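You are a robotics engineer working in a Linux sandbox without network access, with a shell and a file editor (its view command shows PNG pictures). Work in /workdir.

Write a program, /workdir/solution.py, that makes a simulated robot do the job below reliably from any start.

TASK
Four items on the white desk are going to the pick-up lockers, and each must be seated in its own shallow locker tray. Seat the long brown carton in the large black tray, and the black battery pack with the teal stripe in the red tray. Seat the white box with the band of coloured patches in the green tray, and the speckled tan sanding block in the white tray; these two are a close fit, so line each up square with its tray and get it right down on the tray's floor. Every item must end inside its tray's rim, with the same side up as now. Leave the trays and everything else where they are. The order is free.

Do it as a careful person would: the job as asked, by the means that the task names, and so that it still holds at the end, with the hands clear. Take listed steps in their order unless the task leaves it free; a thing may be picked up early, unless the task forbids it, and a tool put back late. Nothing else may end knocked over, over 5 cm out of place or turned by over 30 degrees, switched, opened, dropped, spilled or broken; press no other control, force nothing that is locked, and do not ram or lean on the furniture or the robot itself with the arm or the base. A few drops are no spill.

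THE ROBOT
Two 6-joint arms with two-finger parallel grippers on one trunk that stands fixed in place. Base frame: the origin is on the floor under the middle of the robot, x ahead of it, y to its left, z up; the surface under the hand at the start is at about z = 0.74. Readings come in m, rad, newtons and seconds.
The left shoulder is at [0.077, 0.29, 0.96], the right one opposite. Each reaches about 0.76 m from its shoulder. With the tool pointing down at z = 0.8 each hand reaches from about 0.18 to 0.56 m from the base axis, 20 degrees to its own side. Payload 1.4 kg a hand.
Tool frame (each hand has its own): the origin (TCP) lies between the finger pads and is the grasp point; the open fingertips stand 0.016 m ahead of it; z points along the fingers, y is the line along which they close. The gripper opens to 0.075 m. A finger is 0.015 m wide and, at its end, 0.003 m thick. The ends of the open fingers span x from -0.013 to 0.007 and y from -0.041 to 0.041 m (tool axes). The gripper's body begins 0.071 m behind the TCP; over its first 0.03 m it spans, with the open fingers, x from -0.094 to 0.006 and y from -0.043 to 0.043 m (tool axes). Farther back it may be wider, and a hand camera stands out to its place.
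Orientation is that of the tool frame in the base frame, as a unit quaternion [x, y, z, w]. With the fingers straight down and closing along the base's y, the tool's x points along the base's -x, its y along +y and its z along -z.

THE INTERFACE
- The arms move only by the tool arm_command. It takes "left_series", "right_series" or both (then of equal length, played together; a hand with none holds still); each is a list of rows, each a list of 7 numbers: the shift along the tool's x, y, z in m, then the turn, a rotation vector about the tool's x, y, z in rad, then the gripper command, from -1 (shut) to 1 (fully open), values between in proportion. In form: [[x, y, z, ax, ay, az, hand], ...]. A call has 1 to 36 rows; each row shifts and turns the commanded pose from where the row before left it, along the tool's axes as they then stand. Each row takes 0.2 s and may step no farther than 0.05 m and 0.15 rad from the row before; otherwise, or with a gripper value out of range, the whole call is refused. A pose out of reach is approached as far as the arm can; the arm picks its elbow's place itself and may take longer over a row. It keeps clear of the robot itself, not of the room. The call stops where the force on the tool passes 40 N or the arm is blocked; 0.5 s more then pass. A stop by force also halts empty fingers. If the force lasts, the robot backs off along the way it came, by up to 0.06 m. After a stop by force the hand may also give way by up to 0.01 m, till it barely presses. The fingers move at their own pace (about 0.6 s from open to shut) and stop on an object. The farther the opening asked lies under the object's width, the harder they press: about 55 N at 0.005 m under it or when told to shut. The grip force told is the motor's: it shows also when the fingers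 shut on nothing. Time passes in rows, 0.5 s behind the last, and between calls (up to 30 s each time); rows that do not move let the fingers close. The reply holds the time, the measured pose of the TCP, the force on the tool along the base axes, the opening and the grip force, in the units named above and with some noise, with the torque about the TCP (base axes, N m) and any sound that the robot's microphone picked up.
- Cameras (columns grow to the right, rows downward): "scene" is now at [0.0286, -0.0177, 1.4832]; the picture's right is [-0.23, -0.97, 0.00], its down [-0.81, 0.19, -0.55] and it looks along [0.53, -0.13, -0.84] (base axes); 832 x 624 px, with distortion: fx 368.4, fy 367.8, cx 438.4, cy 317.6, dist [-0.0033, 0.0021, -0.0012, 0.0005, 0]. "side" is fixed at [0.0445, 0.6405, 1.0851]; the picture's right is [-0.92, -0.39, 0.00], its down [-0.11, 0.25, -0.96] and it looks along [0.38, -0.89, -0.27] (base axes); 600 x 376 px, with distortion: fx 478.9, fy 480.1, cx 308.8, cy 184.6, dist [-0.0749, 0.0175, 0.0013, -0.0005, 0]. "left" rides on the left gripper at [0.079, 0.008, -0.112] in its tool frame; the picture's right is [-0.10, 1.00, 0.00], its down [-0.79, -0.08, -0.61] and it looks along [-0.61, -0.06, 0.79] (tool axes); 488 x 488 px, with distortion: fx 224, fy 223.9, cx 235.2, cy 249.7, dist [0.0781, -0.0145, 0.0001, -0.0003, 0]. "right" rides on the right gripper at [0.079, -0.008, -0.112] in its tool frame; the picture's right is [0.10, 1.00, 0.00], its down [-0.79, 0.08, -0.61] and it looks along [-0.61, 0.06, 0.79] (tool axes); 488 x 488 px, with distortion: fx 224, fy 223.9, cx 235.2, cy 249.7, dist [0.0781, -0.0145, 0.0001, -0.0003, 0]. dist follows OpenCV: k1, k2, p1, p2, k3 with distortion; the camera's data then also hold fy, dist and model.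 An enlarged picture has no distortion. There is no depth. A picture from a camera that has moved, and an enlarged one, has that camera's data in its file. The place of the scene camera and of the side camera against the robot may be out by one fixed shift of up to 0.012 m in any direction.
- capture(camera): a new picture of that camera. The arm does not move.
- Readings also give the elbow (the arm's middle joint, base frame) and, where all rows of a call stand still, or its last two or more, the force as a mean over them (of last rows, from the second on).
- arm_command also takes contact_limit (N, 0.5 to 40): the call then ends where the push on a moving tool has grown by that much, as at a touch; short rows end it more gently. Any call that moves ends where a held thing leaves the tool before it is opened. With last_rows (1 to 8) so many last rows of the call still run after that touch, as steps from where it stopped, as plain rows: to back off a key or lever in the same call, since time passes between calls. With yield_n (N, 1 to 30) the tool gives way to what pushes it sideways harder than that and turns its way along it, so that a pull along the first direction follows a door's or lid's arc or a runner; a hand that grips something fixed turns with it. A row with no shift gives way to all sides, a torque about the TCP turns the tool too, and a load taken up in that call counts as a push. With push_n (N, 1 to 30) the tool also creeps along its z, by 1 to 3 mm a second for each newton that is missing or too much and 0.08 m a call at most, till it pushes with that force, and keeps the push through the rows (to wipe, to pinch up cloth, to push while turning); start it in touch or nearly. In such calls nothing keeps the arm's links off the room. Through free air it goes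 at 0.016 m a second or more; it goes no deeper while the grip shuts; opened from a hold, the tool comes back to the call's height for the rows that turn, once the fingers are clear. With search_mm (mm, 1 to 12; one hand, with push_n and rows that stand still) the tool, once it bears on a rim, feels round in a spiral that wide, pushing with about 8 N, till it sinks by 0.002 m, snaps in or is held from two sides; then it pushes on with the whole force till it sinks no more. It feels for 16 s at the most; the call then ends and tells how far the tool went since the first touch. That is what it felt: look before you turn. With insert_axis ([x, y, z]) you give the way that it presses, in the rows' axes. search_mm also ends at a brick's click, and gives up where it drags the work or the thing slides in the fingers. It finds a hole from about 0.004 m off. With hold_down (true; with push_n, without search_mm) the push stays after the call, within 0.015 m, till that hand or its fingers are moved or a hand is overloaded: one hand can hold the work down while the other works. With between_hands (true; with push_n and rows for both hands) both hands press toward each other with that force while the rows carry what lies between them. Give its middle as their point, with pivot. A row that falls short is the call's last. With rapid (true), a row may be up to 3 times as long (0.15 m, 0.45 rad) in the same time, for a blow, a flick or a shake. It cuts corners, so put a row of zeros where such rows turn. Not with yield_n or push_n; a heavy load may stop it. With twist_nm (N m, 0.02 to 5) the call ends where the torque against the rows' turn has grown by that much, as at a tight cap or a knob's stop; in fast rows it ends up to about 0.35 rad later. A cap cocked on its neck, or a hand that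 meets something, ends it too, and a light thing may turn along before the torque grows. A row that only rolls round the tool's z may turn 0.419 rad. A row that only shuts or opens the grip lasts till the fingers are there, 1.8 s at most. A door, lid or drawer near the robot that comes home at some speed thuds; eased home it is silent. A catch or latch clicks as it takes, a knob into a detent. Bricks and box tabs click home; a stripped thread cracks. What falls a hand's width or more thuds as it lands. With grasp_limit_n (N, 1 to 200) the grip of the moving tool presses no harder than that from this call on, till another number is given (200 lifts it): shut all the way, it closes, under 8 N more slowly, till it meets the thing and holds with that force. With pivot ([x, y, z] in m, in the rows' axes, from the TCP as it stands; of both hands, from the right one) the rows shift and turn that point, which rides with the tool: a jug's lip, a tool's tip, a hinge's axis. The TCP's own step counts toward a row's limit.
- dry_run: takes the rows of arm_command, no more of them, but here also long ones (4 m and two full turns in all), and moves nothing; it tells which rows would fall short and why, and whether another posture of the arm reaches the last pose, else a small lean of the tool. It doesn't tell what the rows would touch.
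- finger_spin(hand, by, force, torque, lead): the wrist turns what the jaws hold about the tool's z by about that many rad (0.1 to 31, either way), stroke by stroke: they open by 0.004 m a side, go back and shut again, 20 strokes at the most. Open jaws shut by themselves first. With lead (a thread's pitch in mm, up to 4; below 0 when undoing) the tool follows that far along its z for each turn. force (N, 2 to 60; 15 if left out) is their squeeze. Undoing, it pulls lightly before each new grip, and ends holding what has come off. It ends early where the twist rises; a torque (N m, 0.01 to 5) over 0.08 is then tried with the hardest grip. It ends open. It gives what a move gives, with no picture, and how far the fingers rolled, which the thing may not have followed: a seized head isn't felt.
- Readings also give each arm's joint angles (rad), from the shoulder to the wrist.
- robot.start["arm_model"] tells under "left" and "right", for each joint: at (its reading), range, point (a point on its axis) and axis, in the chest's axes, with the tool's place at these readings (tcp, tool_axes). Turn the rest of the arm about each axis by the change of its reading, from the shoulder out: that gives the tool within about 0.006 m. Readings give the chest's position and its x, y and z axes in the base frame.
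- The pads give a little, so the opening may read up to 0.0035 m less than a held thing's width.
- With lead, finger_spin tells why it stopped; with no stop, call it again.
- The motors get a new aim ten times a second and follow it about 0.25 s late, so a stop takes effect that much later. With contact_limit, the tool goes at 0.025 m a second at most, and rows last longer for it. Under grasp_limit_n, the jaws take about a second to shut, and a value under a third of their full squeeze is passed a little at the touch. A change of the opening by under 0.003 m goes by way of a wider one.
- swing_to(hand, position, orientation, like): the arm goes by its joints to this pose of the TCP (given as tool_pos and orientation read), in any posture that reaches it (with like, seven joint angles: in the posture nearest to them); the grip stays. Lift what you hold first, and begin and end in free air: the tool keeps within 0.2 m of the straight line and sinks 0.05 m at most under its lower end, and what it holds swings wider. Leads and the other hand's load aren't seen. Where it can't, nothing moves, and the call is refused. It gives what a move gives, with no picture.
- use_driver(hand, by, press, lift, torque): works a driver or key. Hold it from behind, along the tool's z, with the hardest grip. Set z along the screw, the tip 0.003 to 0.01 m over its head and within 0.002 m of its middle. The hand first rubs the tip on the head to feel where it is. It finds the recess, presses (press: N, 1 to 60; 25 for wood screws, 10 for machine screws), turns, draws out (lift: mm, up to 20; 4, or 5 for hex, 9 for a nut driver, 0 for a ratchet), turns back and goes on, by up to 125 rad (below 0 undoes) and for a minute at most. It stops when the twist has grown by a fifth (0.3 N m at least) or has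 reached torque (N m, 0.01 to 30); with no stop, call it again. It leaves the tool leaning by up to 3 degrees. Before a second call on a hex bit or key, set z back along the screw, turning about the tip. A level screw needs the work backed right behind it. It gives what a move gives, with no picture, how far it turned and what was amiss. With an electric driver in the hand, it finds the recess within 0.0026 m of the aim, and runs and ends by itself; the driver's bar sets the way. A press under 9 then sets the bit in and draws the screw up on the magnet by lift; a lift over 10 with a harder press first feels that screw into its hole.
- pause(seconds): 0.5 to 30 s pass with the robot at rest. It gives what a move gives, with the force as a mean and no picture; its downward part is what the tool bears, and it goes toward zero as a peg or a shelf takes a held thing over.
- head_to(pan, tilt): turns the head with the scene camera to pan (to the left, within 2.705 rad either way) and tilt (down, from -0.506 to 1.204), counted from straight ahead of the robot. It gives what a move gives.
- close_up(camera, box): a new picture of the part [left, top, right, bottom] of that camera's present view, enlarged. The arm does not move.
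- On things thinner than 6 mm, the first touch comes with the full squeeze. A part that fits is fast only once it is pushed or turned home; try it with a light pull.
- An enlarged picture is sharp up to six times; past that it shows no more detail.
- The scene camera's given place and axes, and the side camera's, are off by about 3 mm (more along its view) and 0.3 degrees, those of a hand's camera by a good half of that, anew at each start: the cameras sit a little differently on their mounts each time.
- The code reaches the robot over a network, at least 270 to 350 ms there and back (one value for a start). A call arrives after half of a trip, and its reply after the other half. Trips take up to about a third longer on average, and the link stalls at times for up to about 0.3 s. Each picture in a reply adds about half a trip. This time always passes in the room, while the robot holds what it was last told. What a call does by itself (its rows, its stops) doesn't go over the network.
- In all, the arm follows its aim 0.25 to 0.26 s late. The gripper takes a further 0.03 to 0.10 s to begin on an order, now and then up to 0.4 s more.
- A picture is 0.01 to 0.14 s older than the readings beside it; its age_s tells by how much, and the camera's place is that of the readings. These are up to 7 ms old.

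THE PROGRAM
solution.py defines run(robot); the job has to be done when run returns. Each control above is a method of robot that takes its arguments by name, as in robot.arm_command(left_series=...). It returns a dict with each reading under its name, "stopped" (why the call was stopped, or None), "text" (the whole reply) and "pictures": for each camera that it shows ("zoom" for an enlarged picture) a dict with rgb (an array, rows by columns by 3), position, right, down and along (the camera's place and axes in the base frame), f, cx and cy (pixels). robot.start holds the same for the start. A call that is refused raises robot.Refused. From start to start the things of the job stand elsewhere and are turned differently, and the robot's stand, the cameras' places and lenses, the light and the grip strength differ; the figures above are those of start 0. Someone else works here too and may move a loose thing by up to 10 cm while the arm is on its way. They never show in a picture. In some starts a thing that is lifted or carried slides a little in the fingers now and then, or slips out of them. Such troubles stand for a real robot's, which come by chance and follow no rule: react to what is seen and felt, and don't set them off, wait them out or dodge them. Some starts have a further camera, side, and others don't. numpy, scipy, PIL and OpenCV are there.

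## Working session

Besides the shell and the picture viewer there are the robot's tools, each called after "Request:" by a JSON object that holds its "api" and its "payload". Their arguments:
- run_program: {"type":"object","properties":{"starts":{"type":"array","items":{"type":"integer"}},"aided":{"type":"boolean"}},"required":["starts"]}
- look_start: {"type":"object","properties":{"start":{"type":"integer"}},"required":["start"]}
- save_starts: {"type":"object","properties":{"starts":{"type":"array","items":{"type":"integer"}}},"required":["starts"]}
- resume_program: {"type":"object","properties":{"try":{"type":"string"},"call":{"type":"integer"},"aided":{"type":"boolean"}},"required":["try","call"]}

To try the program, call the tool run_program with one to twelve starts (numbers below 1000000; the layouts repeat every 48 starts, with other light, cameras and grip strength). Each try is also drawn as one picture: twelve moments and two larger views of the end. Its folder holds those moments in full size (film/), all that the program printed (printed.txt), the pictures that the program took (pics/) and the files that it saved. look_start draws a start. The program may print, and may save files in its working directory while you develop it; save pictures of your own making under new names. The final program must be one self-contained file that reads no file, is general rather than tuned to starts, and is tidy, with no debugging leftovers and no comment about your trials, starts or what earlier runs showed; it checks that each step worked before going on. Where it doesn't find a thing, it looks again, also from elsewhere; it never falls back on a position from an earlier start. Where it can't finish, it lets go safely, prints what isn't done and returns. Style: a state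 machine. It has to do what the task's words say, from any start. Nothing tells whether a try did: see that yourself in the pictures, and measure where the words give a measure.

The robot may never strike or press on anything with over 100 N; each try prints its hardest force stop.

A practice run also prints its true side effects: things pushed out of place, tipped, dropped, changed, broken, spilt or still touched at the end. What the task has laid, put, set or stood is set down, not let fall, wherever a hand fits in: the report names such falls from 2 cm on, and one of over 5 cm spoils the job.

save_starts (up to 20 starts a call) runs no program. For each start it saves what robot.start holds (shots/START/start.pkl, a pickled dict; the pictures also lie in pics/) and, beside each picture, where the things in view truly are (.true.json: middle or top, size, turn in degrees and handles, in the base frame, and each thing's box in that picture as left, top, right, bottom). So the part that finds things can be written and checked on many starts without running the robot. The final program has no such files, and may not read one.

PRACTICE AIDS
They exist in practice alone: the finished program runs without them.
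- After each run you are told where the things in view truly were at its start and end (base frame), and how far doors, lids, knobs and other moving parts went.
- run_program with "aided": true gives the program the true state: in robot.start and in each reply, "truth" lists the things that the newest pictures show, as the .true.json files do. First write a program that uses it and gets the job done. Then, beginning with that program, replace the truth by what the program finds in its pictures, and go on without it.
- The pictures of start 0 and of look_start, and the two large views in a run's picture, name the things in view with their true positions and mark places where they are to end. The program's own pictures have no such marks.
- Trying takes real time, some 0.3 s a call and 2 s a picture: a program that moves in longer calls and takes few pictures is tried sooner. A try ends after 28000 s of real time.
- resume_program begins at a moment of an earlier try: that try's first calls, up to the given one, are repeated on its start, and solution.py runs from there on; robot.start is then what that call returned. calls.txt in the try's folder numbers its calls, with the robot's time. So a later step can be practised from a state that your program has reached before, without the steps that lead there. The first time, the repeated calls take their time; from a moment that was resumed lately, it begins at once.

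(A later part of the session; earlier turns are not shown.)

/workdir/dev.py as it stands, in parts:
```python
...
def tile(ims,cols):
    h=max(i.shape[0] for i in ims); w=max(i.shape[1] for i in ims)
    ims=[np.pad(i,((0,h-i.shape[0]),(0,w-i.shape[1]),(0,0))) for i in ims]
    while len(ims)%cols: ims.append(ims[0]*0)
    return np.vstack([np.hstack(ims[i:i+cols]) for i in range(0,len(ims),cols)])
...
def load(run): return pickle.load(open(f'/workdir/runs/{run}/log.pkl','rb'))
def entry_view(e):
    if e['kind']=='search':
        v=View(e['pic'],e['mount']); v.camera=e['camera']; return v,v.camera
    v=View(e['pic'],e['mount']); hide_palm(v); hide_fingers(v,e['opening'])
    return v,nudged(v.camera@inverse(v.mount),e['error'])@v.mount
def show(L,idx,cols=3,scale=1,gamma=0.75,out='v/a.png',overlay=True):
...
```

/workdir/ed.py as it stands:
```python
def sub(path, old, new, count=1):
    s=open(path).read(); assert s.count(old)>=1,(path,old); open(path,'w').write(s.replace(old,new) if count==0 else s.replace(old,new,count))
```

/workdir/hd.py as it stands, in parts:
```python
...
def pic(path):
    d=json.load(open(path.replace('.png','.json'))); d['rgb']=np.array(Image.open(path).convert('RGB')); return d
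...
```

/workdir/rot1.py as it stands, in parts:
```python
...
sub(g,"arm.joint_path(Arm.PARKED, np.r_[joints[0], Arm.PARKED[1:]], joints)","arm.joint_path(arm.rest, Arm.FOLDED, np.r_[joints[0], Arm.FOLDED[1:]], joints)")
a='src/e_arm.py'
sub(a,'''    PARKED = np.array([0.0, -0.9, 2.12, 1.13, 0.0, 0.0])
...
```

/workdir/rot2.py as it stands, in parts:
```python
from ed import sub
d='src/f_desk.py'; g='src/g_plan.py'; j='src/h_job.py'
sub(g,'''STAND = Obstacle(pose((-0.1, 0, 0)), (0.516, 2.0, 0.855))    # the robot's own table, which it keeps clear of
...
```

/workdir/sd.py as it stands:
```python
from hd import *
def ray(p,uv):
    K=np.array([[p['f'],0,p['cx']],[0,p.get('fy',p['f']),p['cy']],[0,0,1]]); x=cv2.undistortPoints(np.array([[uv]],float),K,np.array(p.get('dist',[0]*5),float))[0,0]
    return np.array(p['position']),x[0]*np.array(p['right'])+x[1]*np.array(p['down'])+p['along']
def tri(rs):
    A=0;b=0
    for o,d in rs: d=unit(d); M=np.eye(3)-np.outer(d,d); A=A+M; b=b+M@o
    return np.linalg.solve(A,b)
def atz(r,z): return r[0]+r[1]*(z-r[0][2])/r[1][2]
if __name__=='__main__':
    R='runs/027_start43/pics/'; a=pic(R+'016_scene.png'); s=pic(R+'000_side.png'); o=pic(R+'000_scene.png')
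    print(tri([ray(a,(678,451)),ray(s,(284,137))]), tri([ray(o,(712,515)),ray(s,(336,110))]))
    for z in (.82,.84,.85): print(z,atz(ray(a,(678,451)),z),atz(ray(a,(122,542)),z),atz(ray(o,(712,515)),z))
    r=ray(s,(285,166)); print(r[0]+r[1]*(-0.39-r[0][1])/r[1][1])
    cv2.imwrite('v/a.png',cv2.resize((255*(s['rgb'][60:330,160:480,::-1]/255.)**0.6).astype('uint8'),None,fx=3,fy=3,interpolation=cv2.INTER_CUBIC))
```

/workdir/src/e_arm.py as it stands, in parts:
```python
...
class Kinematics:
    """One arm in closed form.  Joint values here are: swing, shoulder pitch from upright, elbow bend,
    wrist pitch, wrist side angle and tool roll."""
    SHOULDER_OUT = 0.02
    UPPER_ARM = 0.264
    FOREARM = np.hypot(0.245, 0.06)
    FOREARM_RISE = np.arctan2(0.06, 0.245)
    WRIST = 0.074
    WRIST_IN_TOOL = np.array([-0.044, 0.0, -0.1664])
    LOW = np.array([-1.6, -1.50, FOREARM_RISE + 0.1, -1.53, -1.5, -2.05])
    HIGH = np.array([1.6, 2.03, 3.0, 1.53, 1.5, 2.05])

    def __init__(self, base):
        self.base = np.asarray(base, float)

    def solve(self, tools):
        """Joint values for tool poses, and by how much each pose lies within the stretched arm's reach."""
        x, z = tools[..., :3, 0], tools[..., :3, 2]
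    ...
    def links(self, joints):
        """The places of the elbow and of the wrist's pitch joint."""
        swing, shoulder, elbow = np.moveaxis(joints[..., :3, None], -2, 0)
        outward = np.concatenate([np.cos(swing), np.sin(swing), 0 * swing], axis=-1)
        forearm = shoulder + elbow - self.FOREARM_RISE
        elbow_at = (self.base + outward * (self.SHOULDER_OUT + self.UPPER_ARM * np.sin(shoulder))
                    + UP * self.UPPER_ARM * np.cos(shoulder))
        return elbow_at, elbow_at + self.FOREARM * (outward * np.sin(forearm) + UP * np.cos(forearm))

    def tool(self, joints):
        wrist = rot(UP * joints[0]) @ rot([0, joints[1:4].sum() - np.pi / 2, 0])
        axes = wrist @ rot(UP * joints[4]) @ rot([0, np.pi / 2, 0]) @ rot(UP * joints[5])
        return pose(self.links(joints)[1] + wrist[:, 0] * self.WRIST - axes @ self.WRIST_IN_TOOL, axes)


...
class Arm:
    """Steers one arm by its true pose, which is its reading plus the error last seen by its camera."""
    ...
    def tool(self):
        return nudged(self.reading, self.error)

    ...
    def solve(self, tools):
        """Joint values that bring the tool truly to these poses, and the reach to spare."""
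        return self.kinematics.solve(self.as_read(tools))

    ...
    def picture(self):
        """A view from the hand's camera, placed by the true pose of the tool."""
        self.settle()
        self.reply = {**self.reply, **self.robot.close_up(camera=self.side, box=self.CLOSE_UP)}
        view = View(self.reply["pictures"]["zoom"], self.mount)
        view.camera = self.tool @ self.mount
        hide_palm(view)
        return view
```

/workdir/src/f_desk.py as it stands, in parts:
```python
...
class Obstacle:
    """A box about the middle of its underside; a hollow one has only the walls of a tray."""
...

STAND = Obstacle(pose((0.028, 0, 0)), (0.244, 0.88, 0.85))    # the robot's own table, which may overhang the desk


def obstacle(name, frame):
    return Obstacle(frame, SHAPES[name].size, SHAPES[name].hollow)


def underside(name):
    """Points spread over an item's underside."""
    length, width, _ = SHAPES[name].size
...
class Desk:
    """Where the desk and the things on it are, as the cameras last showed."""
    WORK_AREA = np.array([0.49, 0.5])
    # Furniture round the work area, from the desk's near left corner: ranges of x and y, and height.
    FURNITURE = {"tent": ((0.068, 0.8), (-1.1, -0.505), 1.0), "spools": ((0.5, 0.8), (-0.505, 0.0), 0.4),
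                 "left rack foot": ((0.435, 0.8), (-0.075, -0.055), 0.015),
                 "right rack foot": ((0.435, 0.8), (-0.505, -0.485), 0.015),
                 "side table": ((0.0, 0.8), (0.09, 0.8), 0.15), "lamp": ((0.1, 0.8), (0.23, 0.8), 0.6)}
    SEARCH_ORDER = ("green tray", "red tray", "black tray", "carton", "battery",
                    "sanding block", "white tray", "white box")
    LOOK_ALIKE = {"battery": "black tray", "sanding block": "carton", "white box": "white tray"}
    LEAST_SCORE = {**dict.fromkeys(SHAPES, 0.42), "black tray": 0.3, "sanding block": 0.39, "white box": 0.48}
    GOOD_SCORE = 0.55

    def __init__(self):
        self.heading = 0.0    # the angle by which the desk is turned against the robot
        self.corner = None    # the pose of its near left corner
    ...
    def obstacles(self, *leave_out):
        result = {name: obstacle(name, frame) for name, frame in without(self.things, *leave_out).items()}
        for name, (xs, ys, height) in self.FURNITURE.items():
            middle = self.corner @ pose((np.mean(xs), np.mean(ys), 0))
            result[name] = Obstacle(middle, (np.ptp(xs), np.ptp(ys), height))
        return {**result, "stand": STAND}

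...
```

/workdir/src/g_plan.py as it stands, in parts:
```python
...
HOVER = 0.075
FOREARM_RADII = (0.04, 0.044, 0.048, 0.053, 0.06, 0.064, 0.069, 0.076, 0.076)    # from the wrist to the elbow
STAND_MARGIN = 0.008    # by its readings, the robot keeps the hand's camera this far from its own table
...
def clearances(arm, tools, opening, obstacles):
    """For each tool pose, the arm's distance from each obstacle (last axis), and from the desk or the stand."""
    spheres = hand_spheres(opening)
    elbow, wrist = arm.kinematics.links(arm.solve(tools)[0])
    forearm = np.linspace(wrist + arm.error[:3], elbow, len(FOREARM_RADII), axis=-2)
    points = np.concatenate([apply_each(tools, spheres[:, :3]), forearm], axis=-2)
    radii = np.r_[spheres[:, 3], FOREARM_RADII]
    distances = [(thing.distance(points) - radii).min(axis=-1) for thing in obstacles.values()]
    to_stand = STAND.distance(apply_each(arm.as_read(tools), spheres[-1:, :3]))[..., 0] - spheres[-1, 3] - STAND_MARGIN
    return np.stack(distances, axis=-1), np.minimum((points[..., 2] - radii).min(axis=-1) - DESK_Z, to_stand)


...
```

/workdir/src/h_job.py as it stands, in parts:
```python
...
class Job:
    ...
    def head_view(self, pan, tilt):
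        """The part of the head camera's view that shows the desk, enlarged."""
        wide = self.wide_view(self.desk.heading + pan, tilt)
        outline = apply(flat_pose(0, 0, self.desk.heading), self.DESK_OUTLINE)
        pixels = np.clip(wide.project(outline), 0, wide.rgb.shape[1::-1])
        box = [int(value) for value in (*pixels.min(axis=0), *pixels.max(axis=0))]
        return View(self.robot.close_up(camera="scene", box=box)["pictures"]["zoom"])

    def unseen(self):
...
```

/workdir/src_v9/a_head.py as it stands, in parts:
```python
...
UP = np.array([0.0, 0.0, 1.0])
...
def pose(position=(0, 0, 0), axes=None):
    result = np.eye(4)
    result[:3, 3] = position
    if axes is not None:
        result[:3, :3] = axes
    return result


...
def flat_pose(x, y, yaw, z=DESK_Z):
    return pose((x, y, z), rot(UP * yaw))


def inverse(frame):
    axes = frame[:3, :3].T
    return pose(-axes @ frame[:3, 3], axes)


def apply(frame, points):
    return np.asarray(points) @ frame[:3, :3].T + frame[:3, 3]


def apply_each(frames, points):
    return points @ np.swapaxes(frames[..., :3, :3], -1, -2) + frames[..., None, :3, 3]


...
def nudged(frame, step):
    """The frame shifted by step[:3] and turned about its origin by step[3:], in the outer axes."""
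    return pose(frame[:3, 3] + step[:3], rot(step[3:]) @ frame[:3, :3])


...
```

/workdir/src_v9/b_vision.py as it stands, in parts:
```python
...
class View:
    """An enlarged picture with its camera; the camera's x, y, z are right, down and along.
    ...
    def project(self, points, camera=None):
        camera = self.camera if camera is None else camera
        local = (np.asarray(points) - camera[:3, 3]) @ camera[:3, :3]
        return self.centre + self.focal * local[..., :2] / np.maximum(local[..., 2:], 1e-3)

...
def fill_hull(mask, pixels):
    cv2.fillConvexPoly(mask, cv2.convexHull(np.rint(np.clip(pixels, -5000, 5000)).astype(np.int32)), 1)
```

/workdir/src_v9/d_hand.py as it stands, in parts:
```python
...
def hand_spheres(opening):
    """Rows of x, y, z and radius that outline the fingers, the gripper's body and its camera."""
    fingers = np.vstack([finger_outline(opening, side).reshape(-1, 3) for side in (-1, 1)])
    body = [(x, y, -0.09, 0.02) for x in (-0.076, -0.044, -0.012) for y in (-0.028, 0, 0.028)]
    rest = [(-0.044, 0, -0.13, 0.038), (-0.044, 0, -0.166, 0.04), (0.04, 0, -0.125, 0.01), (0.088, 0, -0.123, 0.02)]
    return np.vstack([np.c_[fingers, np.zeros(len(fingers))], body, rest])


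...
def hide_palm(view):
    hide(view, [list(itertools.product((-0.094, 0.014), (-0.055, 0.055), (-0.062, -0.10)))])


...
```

View /workdir/v/a.png

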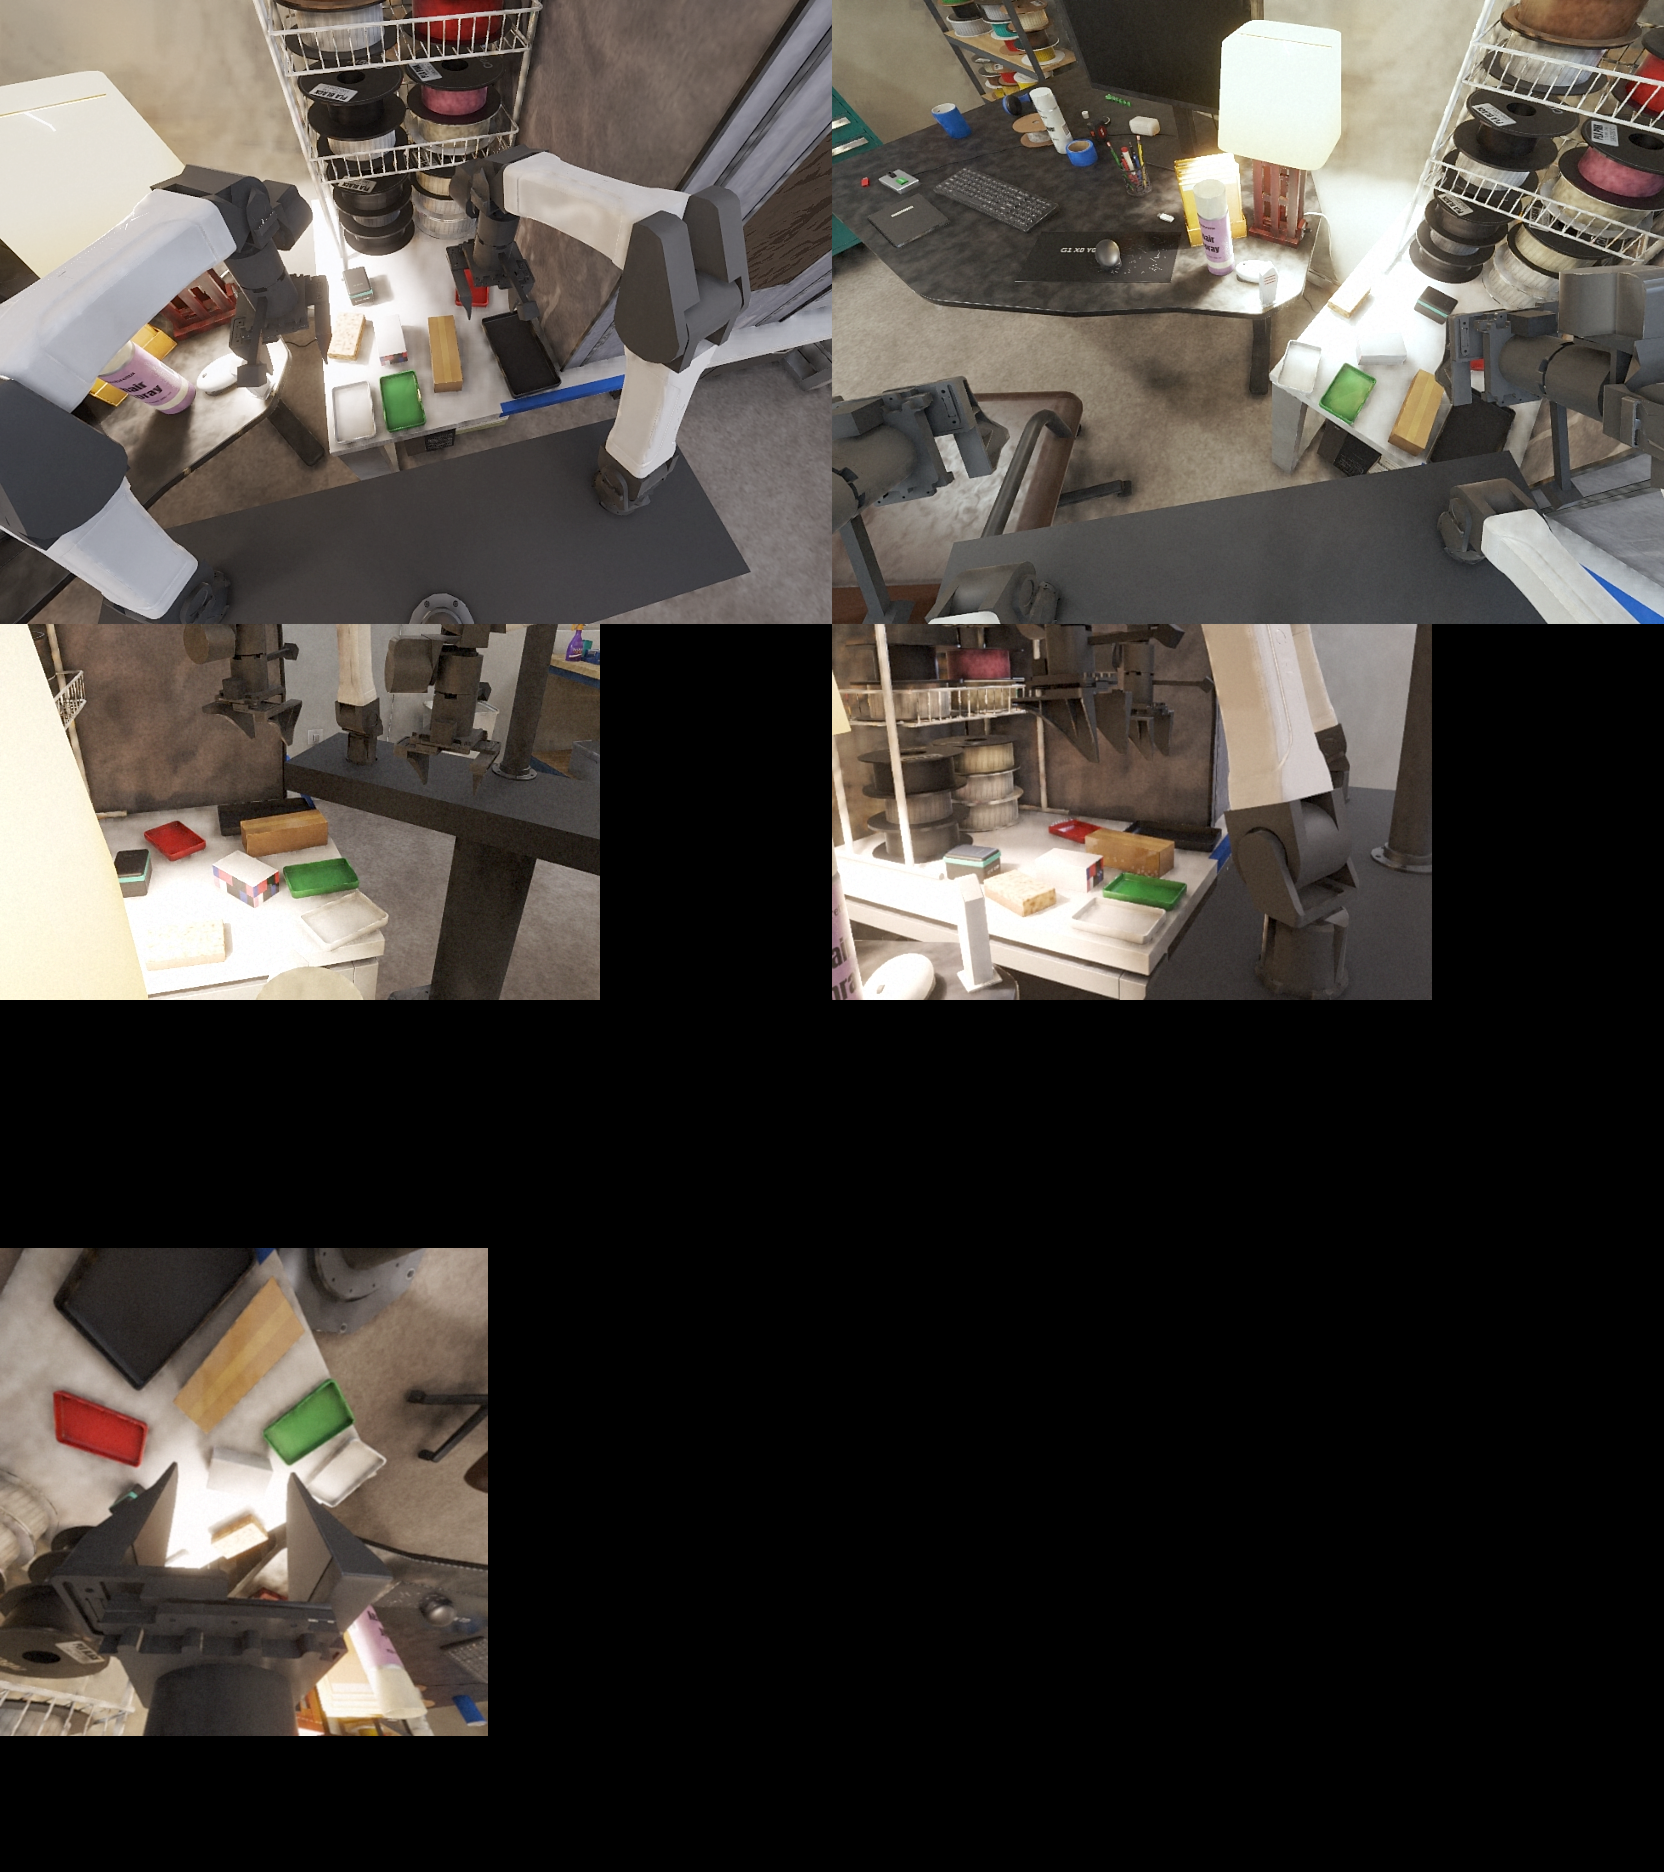

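```bash
cd /workdir && export OMP_NUM_THREADS=1 OPENBLAS_NUM_THREADS=1 && cat > rk.py <<'E'
from sd import *
C0=flat_pose(.242,.151,0,0); C43=flat_pose(0,0,-np.pi/4,0)@pose((.342,.251,0))
def dray(p,uv,C): o,d=ray(p,uv); I=inverse(C); return apply(I,o),I[:3,:3]@d
s0=pic('shots/0/pics/000_scene.png'); d0=pic('shots/0/pics/000_side.png'); s43=pic('runs/027_start43/pics/016_scene.png'); d43=pic('runs/027_start43/pics/000_side.png')
print('right front top',tri([dray(s0,(519,130),C0),dray(d0,(193,62),C0),dray(d43,(84,47),C43),dray(s43,(799,228),C43)]))
print('right front low',tri([dray(s0,(513,160),C0),dray(d0,(191,89),C0),dray(d43,(84,79),C43)]))
print('left front top',tri([dray(s0,(314,160),C0),dray(s43,(597,160),C43)]))
print('2nd left front top',tri([dray(s0,(275,35),C0),dray(s43,(639,42),C43)]))
def proj(p,P,C):
    K=np.array([[p['f'],0,p['cx']],[0,p.get('fy',p['f']),p['cy']],[0,0,1]]); L=(apply(C,P)-p['position'])@np.array([p['right'],p['down'],p['along']]).T
    return cv2.projectPoints(L,np.zeros(3),np.zeros(3),K,np.array(p['dist'],float))[0][:,0]
if __name__=='__main__':
    import sys; X=float(sys.argv[1]); ims=[]
    for p,C,box in((s0,C0,(230,0,570,280)),(s43,C43,(520,0,832,300)),(d0,C0,(0,0,300,260)),(d43,C43,(0,0,300,260))):
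        im=cv2.resize((255*(p['rgb'][:,:,::-1]/255.)**0.75).astype('uint8'),None,fx=2,fy=2,interpolation=cv2.INTER_CUBIC)
        for z in map(float,sys.argv[2:]):
            for q in proj(p,np.array([(X,y,z) for y in np.linspace(-0.09,-0.48,14)]),C): cv2.circle(im,tuple((q*2+0.5).round().astype(int).tolist()),2,(0,0,255),-1)
        ims.append(im[2*box[1]:2*box[3],2*box[0]:2*box[2]])
    cv2.imwrite('v/a.png',tile(ims,2))
E
python rk.py 0.42 0.98 1.03 1.24
```

```text
right front top [ 0.4584 -0.458   1.0661]
right front low [ 0.4775 -0.4797  0.9994]
left front top [ 0.4322 -0.0857  1.0734]
2nd left front top [ 0.3571 -0.0965  1.292 ]
```

```bash
cd /workdir && export OMP_NUM_THREADS=1 OPENBLAS_NUM_THREADS=1 && python rk.py 0.455 1.055 1.245 >/dev/null
```

```text
(no output)
```

View /workdir/v/a.png

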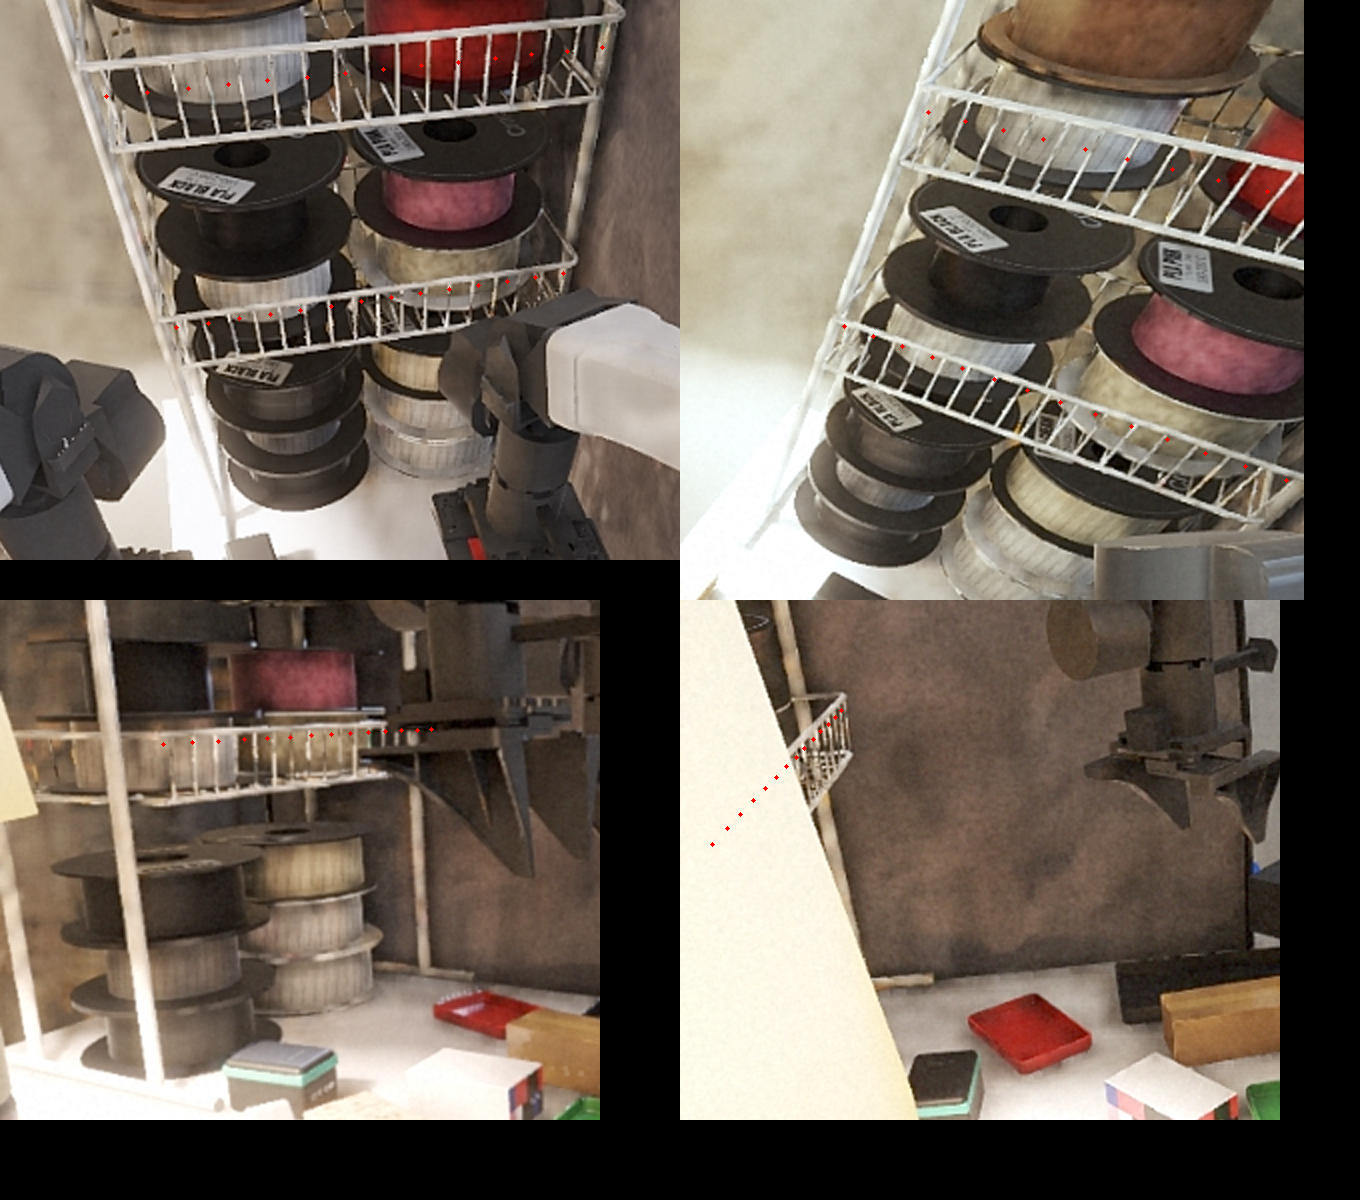

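```bash
cd /workdir && export OMP_NUM_THREADS=1 OPENBLAS_NUM_THREADS=1 && cat > rot3.py <<'E'
from ed import sub
a='src/e_arm.py'; d='src/f_desk.py'; g='src/g_plan.py'; j='src/h_job.py'
sub(d,'''    # Furniture round the work area, from the desk's near left corner: ranges of x and y, and height.
    FURNITURE = {"tent": ((0.068, 0.8), (-1.1, -0.505), 1.0), "spools": ((0.5, 0.8), (-0.505, 0.0), 0.4),
                 "left rack foot": ((0.435, 0.8), (-0.075, -0.055), 0.015),
                 "right rack foot": ((0.435, 0.8), (-0.505, -0.485), 0.015),
                 "side table": ((0.0, 0.8), (0.09, 0.8), 0.15), "lamp": ((0.1, 0.8), (0.23, 0.8), 0.6)}
''','''    # Furniture round the work area: ranges of x, y and z from the desk's near left corner.
    FURNITURE = {"tent": ((0.068, 0.8), (-1.1, -0.505), (0.0, 1.0)),
                 "spools": ((0.5, 0.8), (-0.505, 0.0), (0.0, 1.0)),
                 "rack baskets": ((0.45, 0.8), (-0.49, -0.07), (0.225, 1.0)),
                 "left rack foot": ((0.435, 0.8), (-0.075, -0.055), (0.0, 0.015)),
                 "right rack foot": ((0.435, 0.8), (-0.505, -0.485), (0.0, 0.015)),
                 "side table": ((0.0, 0.8), (0.09, 0.8), (0.0, 0.15)),
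                 "lamp": ((0.1, 0.8), (0.23, 0.8), (0.0, 0.6))}
''')
sub(d,'''        for name, (xs, ys, height) in self.FURNITURE.items():
            middle = self.corner @ pose((np.mean(xs), np.mean(ys), 0))
            result[name] = Obstacle(middle, (np.ptp(xs), np.ptp(ys), height))
''','''        for name, (xs, ys, zs) in self.FURNITURE.items():
            result[name] = Obstacle(self.corner @ pose((np.mean(xs), np.mean(ys), zs[0])), np.ptp([xs, ys, zs], axis=1))
''')
sub(d,'''STAND = Obstacle(pose((0.028, 0, 0)), (0.244, 0.88, 0.85))    # the robot's own table, which may overhang the desk
''','''STAND = Obstacle(pose((0.028, 0, 0)), (0.244, 0.88, 0.85))    # the robot's own table, which may overhang the desk


def hide_stand(view):
    slab = np.array(list(itertools.product(np.linspace(-0.1, 0.156, 14), np.linspace(-0.446, 0.446, 46), (0.8, 0.85))))
    ahead = slab[(slab - view.camera[:3, 3]) @ view.camera[:3, 2] > 0.02]
    if len(ahead):
        fill_hull(view.hidden, view.project(ahead))
''')
sub(a,'''        hide_palm(view)
        return view''','''        hide_palm(view)
        hide_stand(view)
        return view''')
sub(j,'''        return View(self.robot.close_up(camera="scene", box=box)["pictures"]["zoom"])
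''','''        view = View(self.robot.close_up(camera="scene", box=box)["pictures"]["zoom"])
        hide_stand(view)
        return view
''')
sub(a,'''        """The places of the elbow and of the wrist's pitch joint."""
        swing, shoulder, elbow = np.moveaxis(joints[..., :3, None], -2, 0)
''','''        """The places of the elbow, of the wrist's pitch joint and of the motor that stands out from the wrist."""
        swing, shoulder, elbow, wrist = np.moveaxis(joints[..., :4, None], -2, 0)
''')
sub(a,'''        forearm = shoulder + elbow - self.FOREARM_RISE
        elbow_at = (self.base + outward * (self.SHOULDER_OUT + self.UPPER_ARM * np.sin(shoulder))
                    + UP * self.UPPER_ARM * np.cos(shoulder))
        return elbow_at, elbow_at + self.FOREARM * (outward * np.sin(forearm) + UP * np.cos(forearm))
''','''
        def leaning(angle):
            return outward * np.sin(angle) + UP * np.cos(angle)

        elbow_at = self.base + self.SHOULDER_OUT * outward + self.UPPER_ARM * leaning(shoulder)
        wrist_at = elbow_at + self.FOREARM * leaning(shoulder + elbow - self.FOREARM_RISE)
        hand = shoulder + elbow + wrist
        return elbow_at, wrist_at, wrist_at + self.WRIST * leaning(hand) + self.MOTOR_OUT * leaning(hand - np.pi / 2)
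''')
sub(a,'''    WRIST = 0.074
''','''    WRIST = 0.074
    MOTOR_OUT = 0.05
''')
sub(g,'''    elbow, wrist = arm.kinematics.links(arm.solve(tools)[0])
    forearm = np.linspace(wrist + arm.error[:3], elbow, len(FOREARM_RADII), axis=-2)
    points = np.concatenate([apply_each(tools, spheres[:, :3]), forearm], axis=-2)
    radii = np.r_[spheres[:, 3], FOREARM_RADII]
''','''    elbow, wrist, motor = arm.kinematics.links(arm.solve(tools)[0])
    forearm = np.linspace(wrist + arm.error[:3], elbow, len(FOREARM_RADII), axis=-2)
    points = np.concatenate([apply_each(tools, spheres[:, :3]), motor[..., None, :] + arm.error[:3], forearm], axis=-2)
    radii = np.r_[spheres[:, 3], MOTOR_RADIUS, FOREARM_RADII]
''')
sub(g,'''FOREARM_RADII = (''','''MOTOR_RADIUS = 0.04
FOREARM_RADII = (''')
sub('dev.py',"v.camera=e['camera']; return v,v.camera","v.camera=e['camera']; hide_stand(v); return v,v.camera")
sub('dev.py',"    return v,nudged(v.camera@inverse(v.mount),e['error'])@v.mount","    c=nudged(v.camera@inverse(v.mount),e['error'])@v.mount; k=v.camera; v.camera=c; hide_stand(v); v.camera=k\n    return v,c")
E
python rot3.py && awk 'length>120' src/[a-y]*.py; cat rl.py; cat > mo.py <<'E'
from sd import *
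r=type('R',(),{})(); r.start=pickle.load(open('shots/43/start.pkl','rb')); arms=[Arm(r,h) for h in('left','right')]
def proj(p,P):
    K=np.array([[p['f'],0,p['cx']],[0,p.get('fy',p['f']),p['cy']],[0,0,1]]); L=(np.array(P)-p['position'])@np.array([p['right'],p['down'],p['along']]).T
    return cv2.projectPoints(L,np.zeros(3),np.zeros(3),K,np.array(p['dist'],float))[0][:,0],L[:,2]
ims=[]
for cam in('side','scene'):
    p=pic(f'shots/43/pics/000_{cam}.png'); im=cv2.resize((255*(p['rgb'][:,:,::-1]/255.)**0.6).astype('uint8'),None,fx=2,fy=2,interpolation=cv2.INTER_CUBIC)
    for arm in arms:
        e,w,m=arm.kinematics.links(arm.solve(arm.tool)[0]); S=hand_spheres(.075)[-13:]
        px,z=proj(p,np.vstack([w,m,apply(arm.tool,S[:,:3])]))
        for k,(q,zz,rad) in enumerate(zip(px,z,np.r_[.04,.04,S[:,3]])): cv2.circle(im,tuple((q*2).round().astype(int).tolist()),int(2*p['f']*rad/zz),(0,0,255) if k==1 else (0,255,255),1)
    ims.append(im[:400,200:1200] if cam=='side' else im[120:900,500:1500])
cv2.imwrite('v/a.png',tile(ims,1))
r.start=pickle.load(open('shots/43/start.pkl','rb')); arm=arms[1]; d=Desk(); d.corner=pickle.load(open('layouts.pkl','rb'))[43][0]
for q in([-0.4768,0.828,0.96,1.0324,0.3749,-1.0857],[-0.4715,0.7653,1.074,1.0183,0.3545,-1.0352],[-0.4754,0.7556,1.0924,0.9955,0.4095,-1.0493]):
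    print(dict(zip(d.obstacles(),clearances(arm,arm.kinematics.tool(np.array(q))[None],.075,d.obstacles())[0][0].round(3))))
E
python mo.py
```

```text
# replay looks offline with the current source: python rl.py run idx...
from dev import *
import sys
class FakeArm:
    pass
def replay(e):
    b=e['before']; J=Job.__new__(Job); J.desk=Desk(); J.desk.corner=e['corner']; J.desk.things=dict(b['things']); J.hard_to_see=set(b['hard']); J.hold=b['hold']
    a=Arm.__new__(Arm); a.side=e['side']; a.error=b['error'].copy(); a.last_seen=b['last_seen']; a.mount=e['mount']
    a.reply={a.side+'_orientation':Rotation.from_matrix(e['reading'][:3,:3]).as_quat(),a.side+'_tool_pos':e['reading'][:3,3],a.side+'_grip_width':e['opening']}
    def picture():
        v=View(e['pic'],a.mount); v.camera=a.tool@a.mount; hide_palm(v); return v
    a.picture=picture; J.move=Move(e['name'],a,None,None,None,0)
    miss=J.look(a,e['focus']); return J,a,miss
if __name__=='__main__':
    np.set_printoptions(precision=1)
    for run in sys.argv[1].split(','):
        L=load(run); idx=[int(x) for x in sys.argv[2:]] or range(len(L)); n=0
        for i in idx:
            e=L[i]
            if e['kind']!='look': continue
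            J,a,m=replay(e); d=a.error-e['error']; c=a.error-e['before']['error']; n+=1
            if len(sys.argv)>2 or np.abs(d[:3]).max()>.0015 or np.abs(d[3:]).max()>.012 or not a.located: print(run,i,e['name'],'held' if e['hold'] is not None else '',a.located,'vs old',d[:3]*1000,np.degrees(d[3:]),'vs before',c[:3]*1000,np.degrees(c[3:]),m)
        print(run,n,'looks')
{'tent': np.float64(0.073), 'spools': np.float64(0.029), 'rack baskets': np.float64(-0.02), 'left rack foot': np.float64(0.208), 'right rack foot': np.float64(0.236), 'side table': np.float64(0.284), 'lamp': np.float64(0.403), 'stand': np.float64(0.23)}
{'tent': np.float64(0.071), 'spools': np.float64(0.044), 'rack baskets': np.float64(-0.006), 'left rack foot': np.float64(0.214), 'right rack foot': np.float64(0.241), 'side table': np.float64(0.286), 'lamp': np.float64(0.405), 'stand': np.float64(0.238)}
{'tent': np.float64(0.07), 'spools': np.float64(0.046), 'rack baskets': np.float64(-0.004), 'left rack foot': np.float64(0.21), 'right rack foot': np.float64(0.237), 'side table': np.float64(0.285), 'lamp': np.float64(0.404), 'stand': np.float64(0.239)}
```

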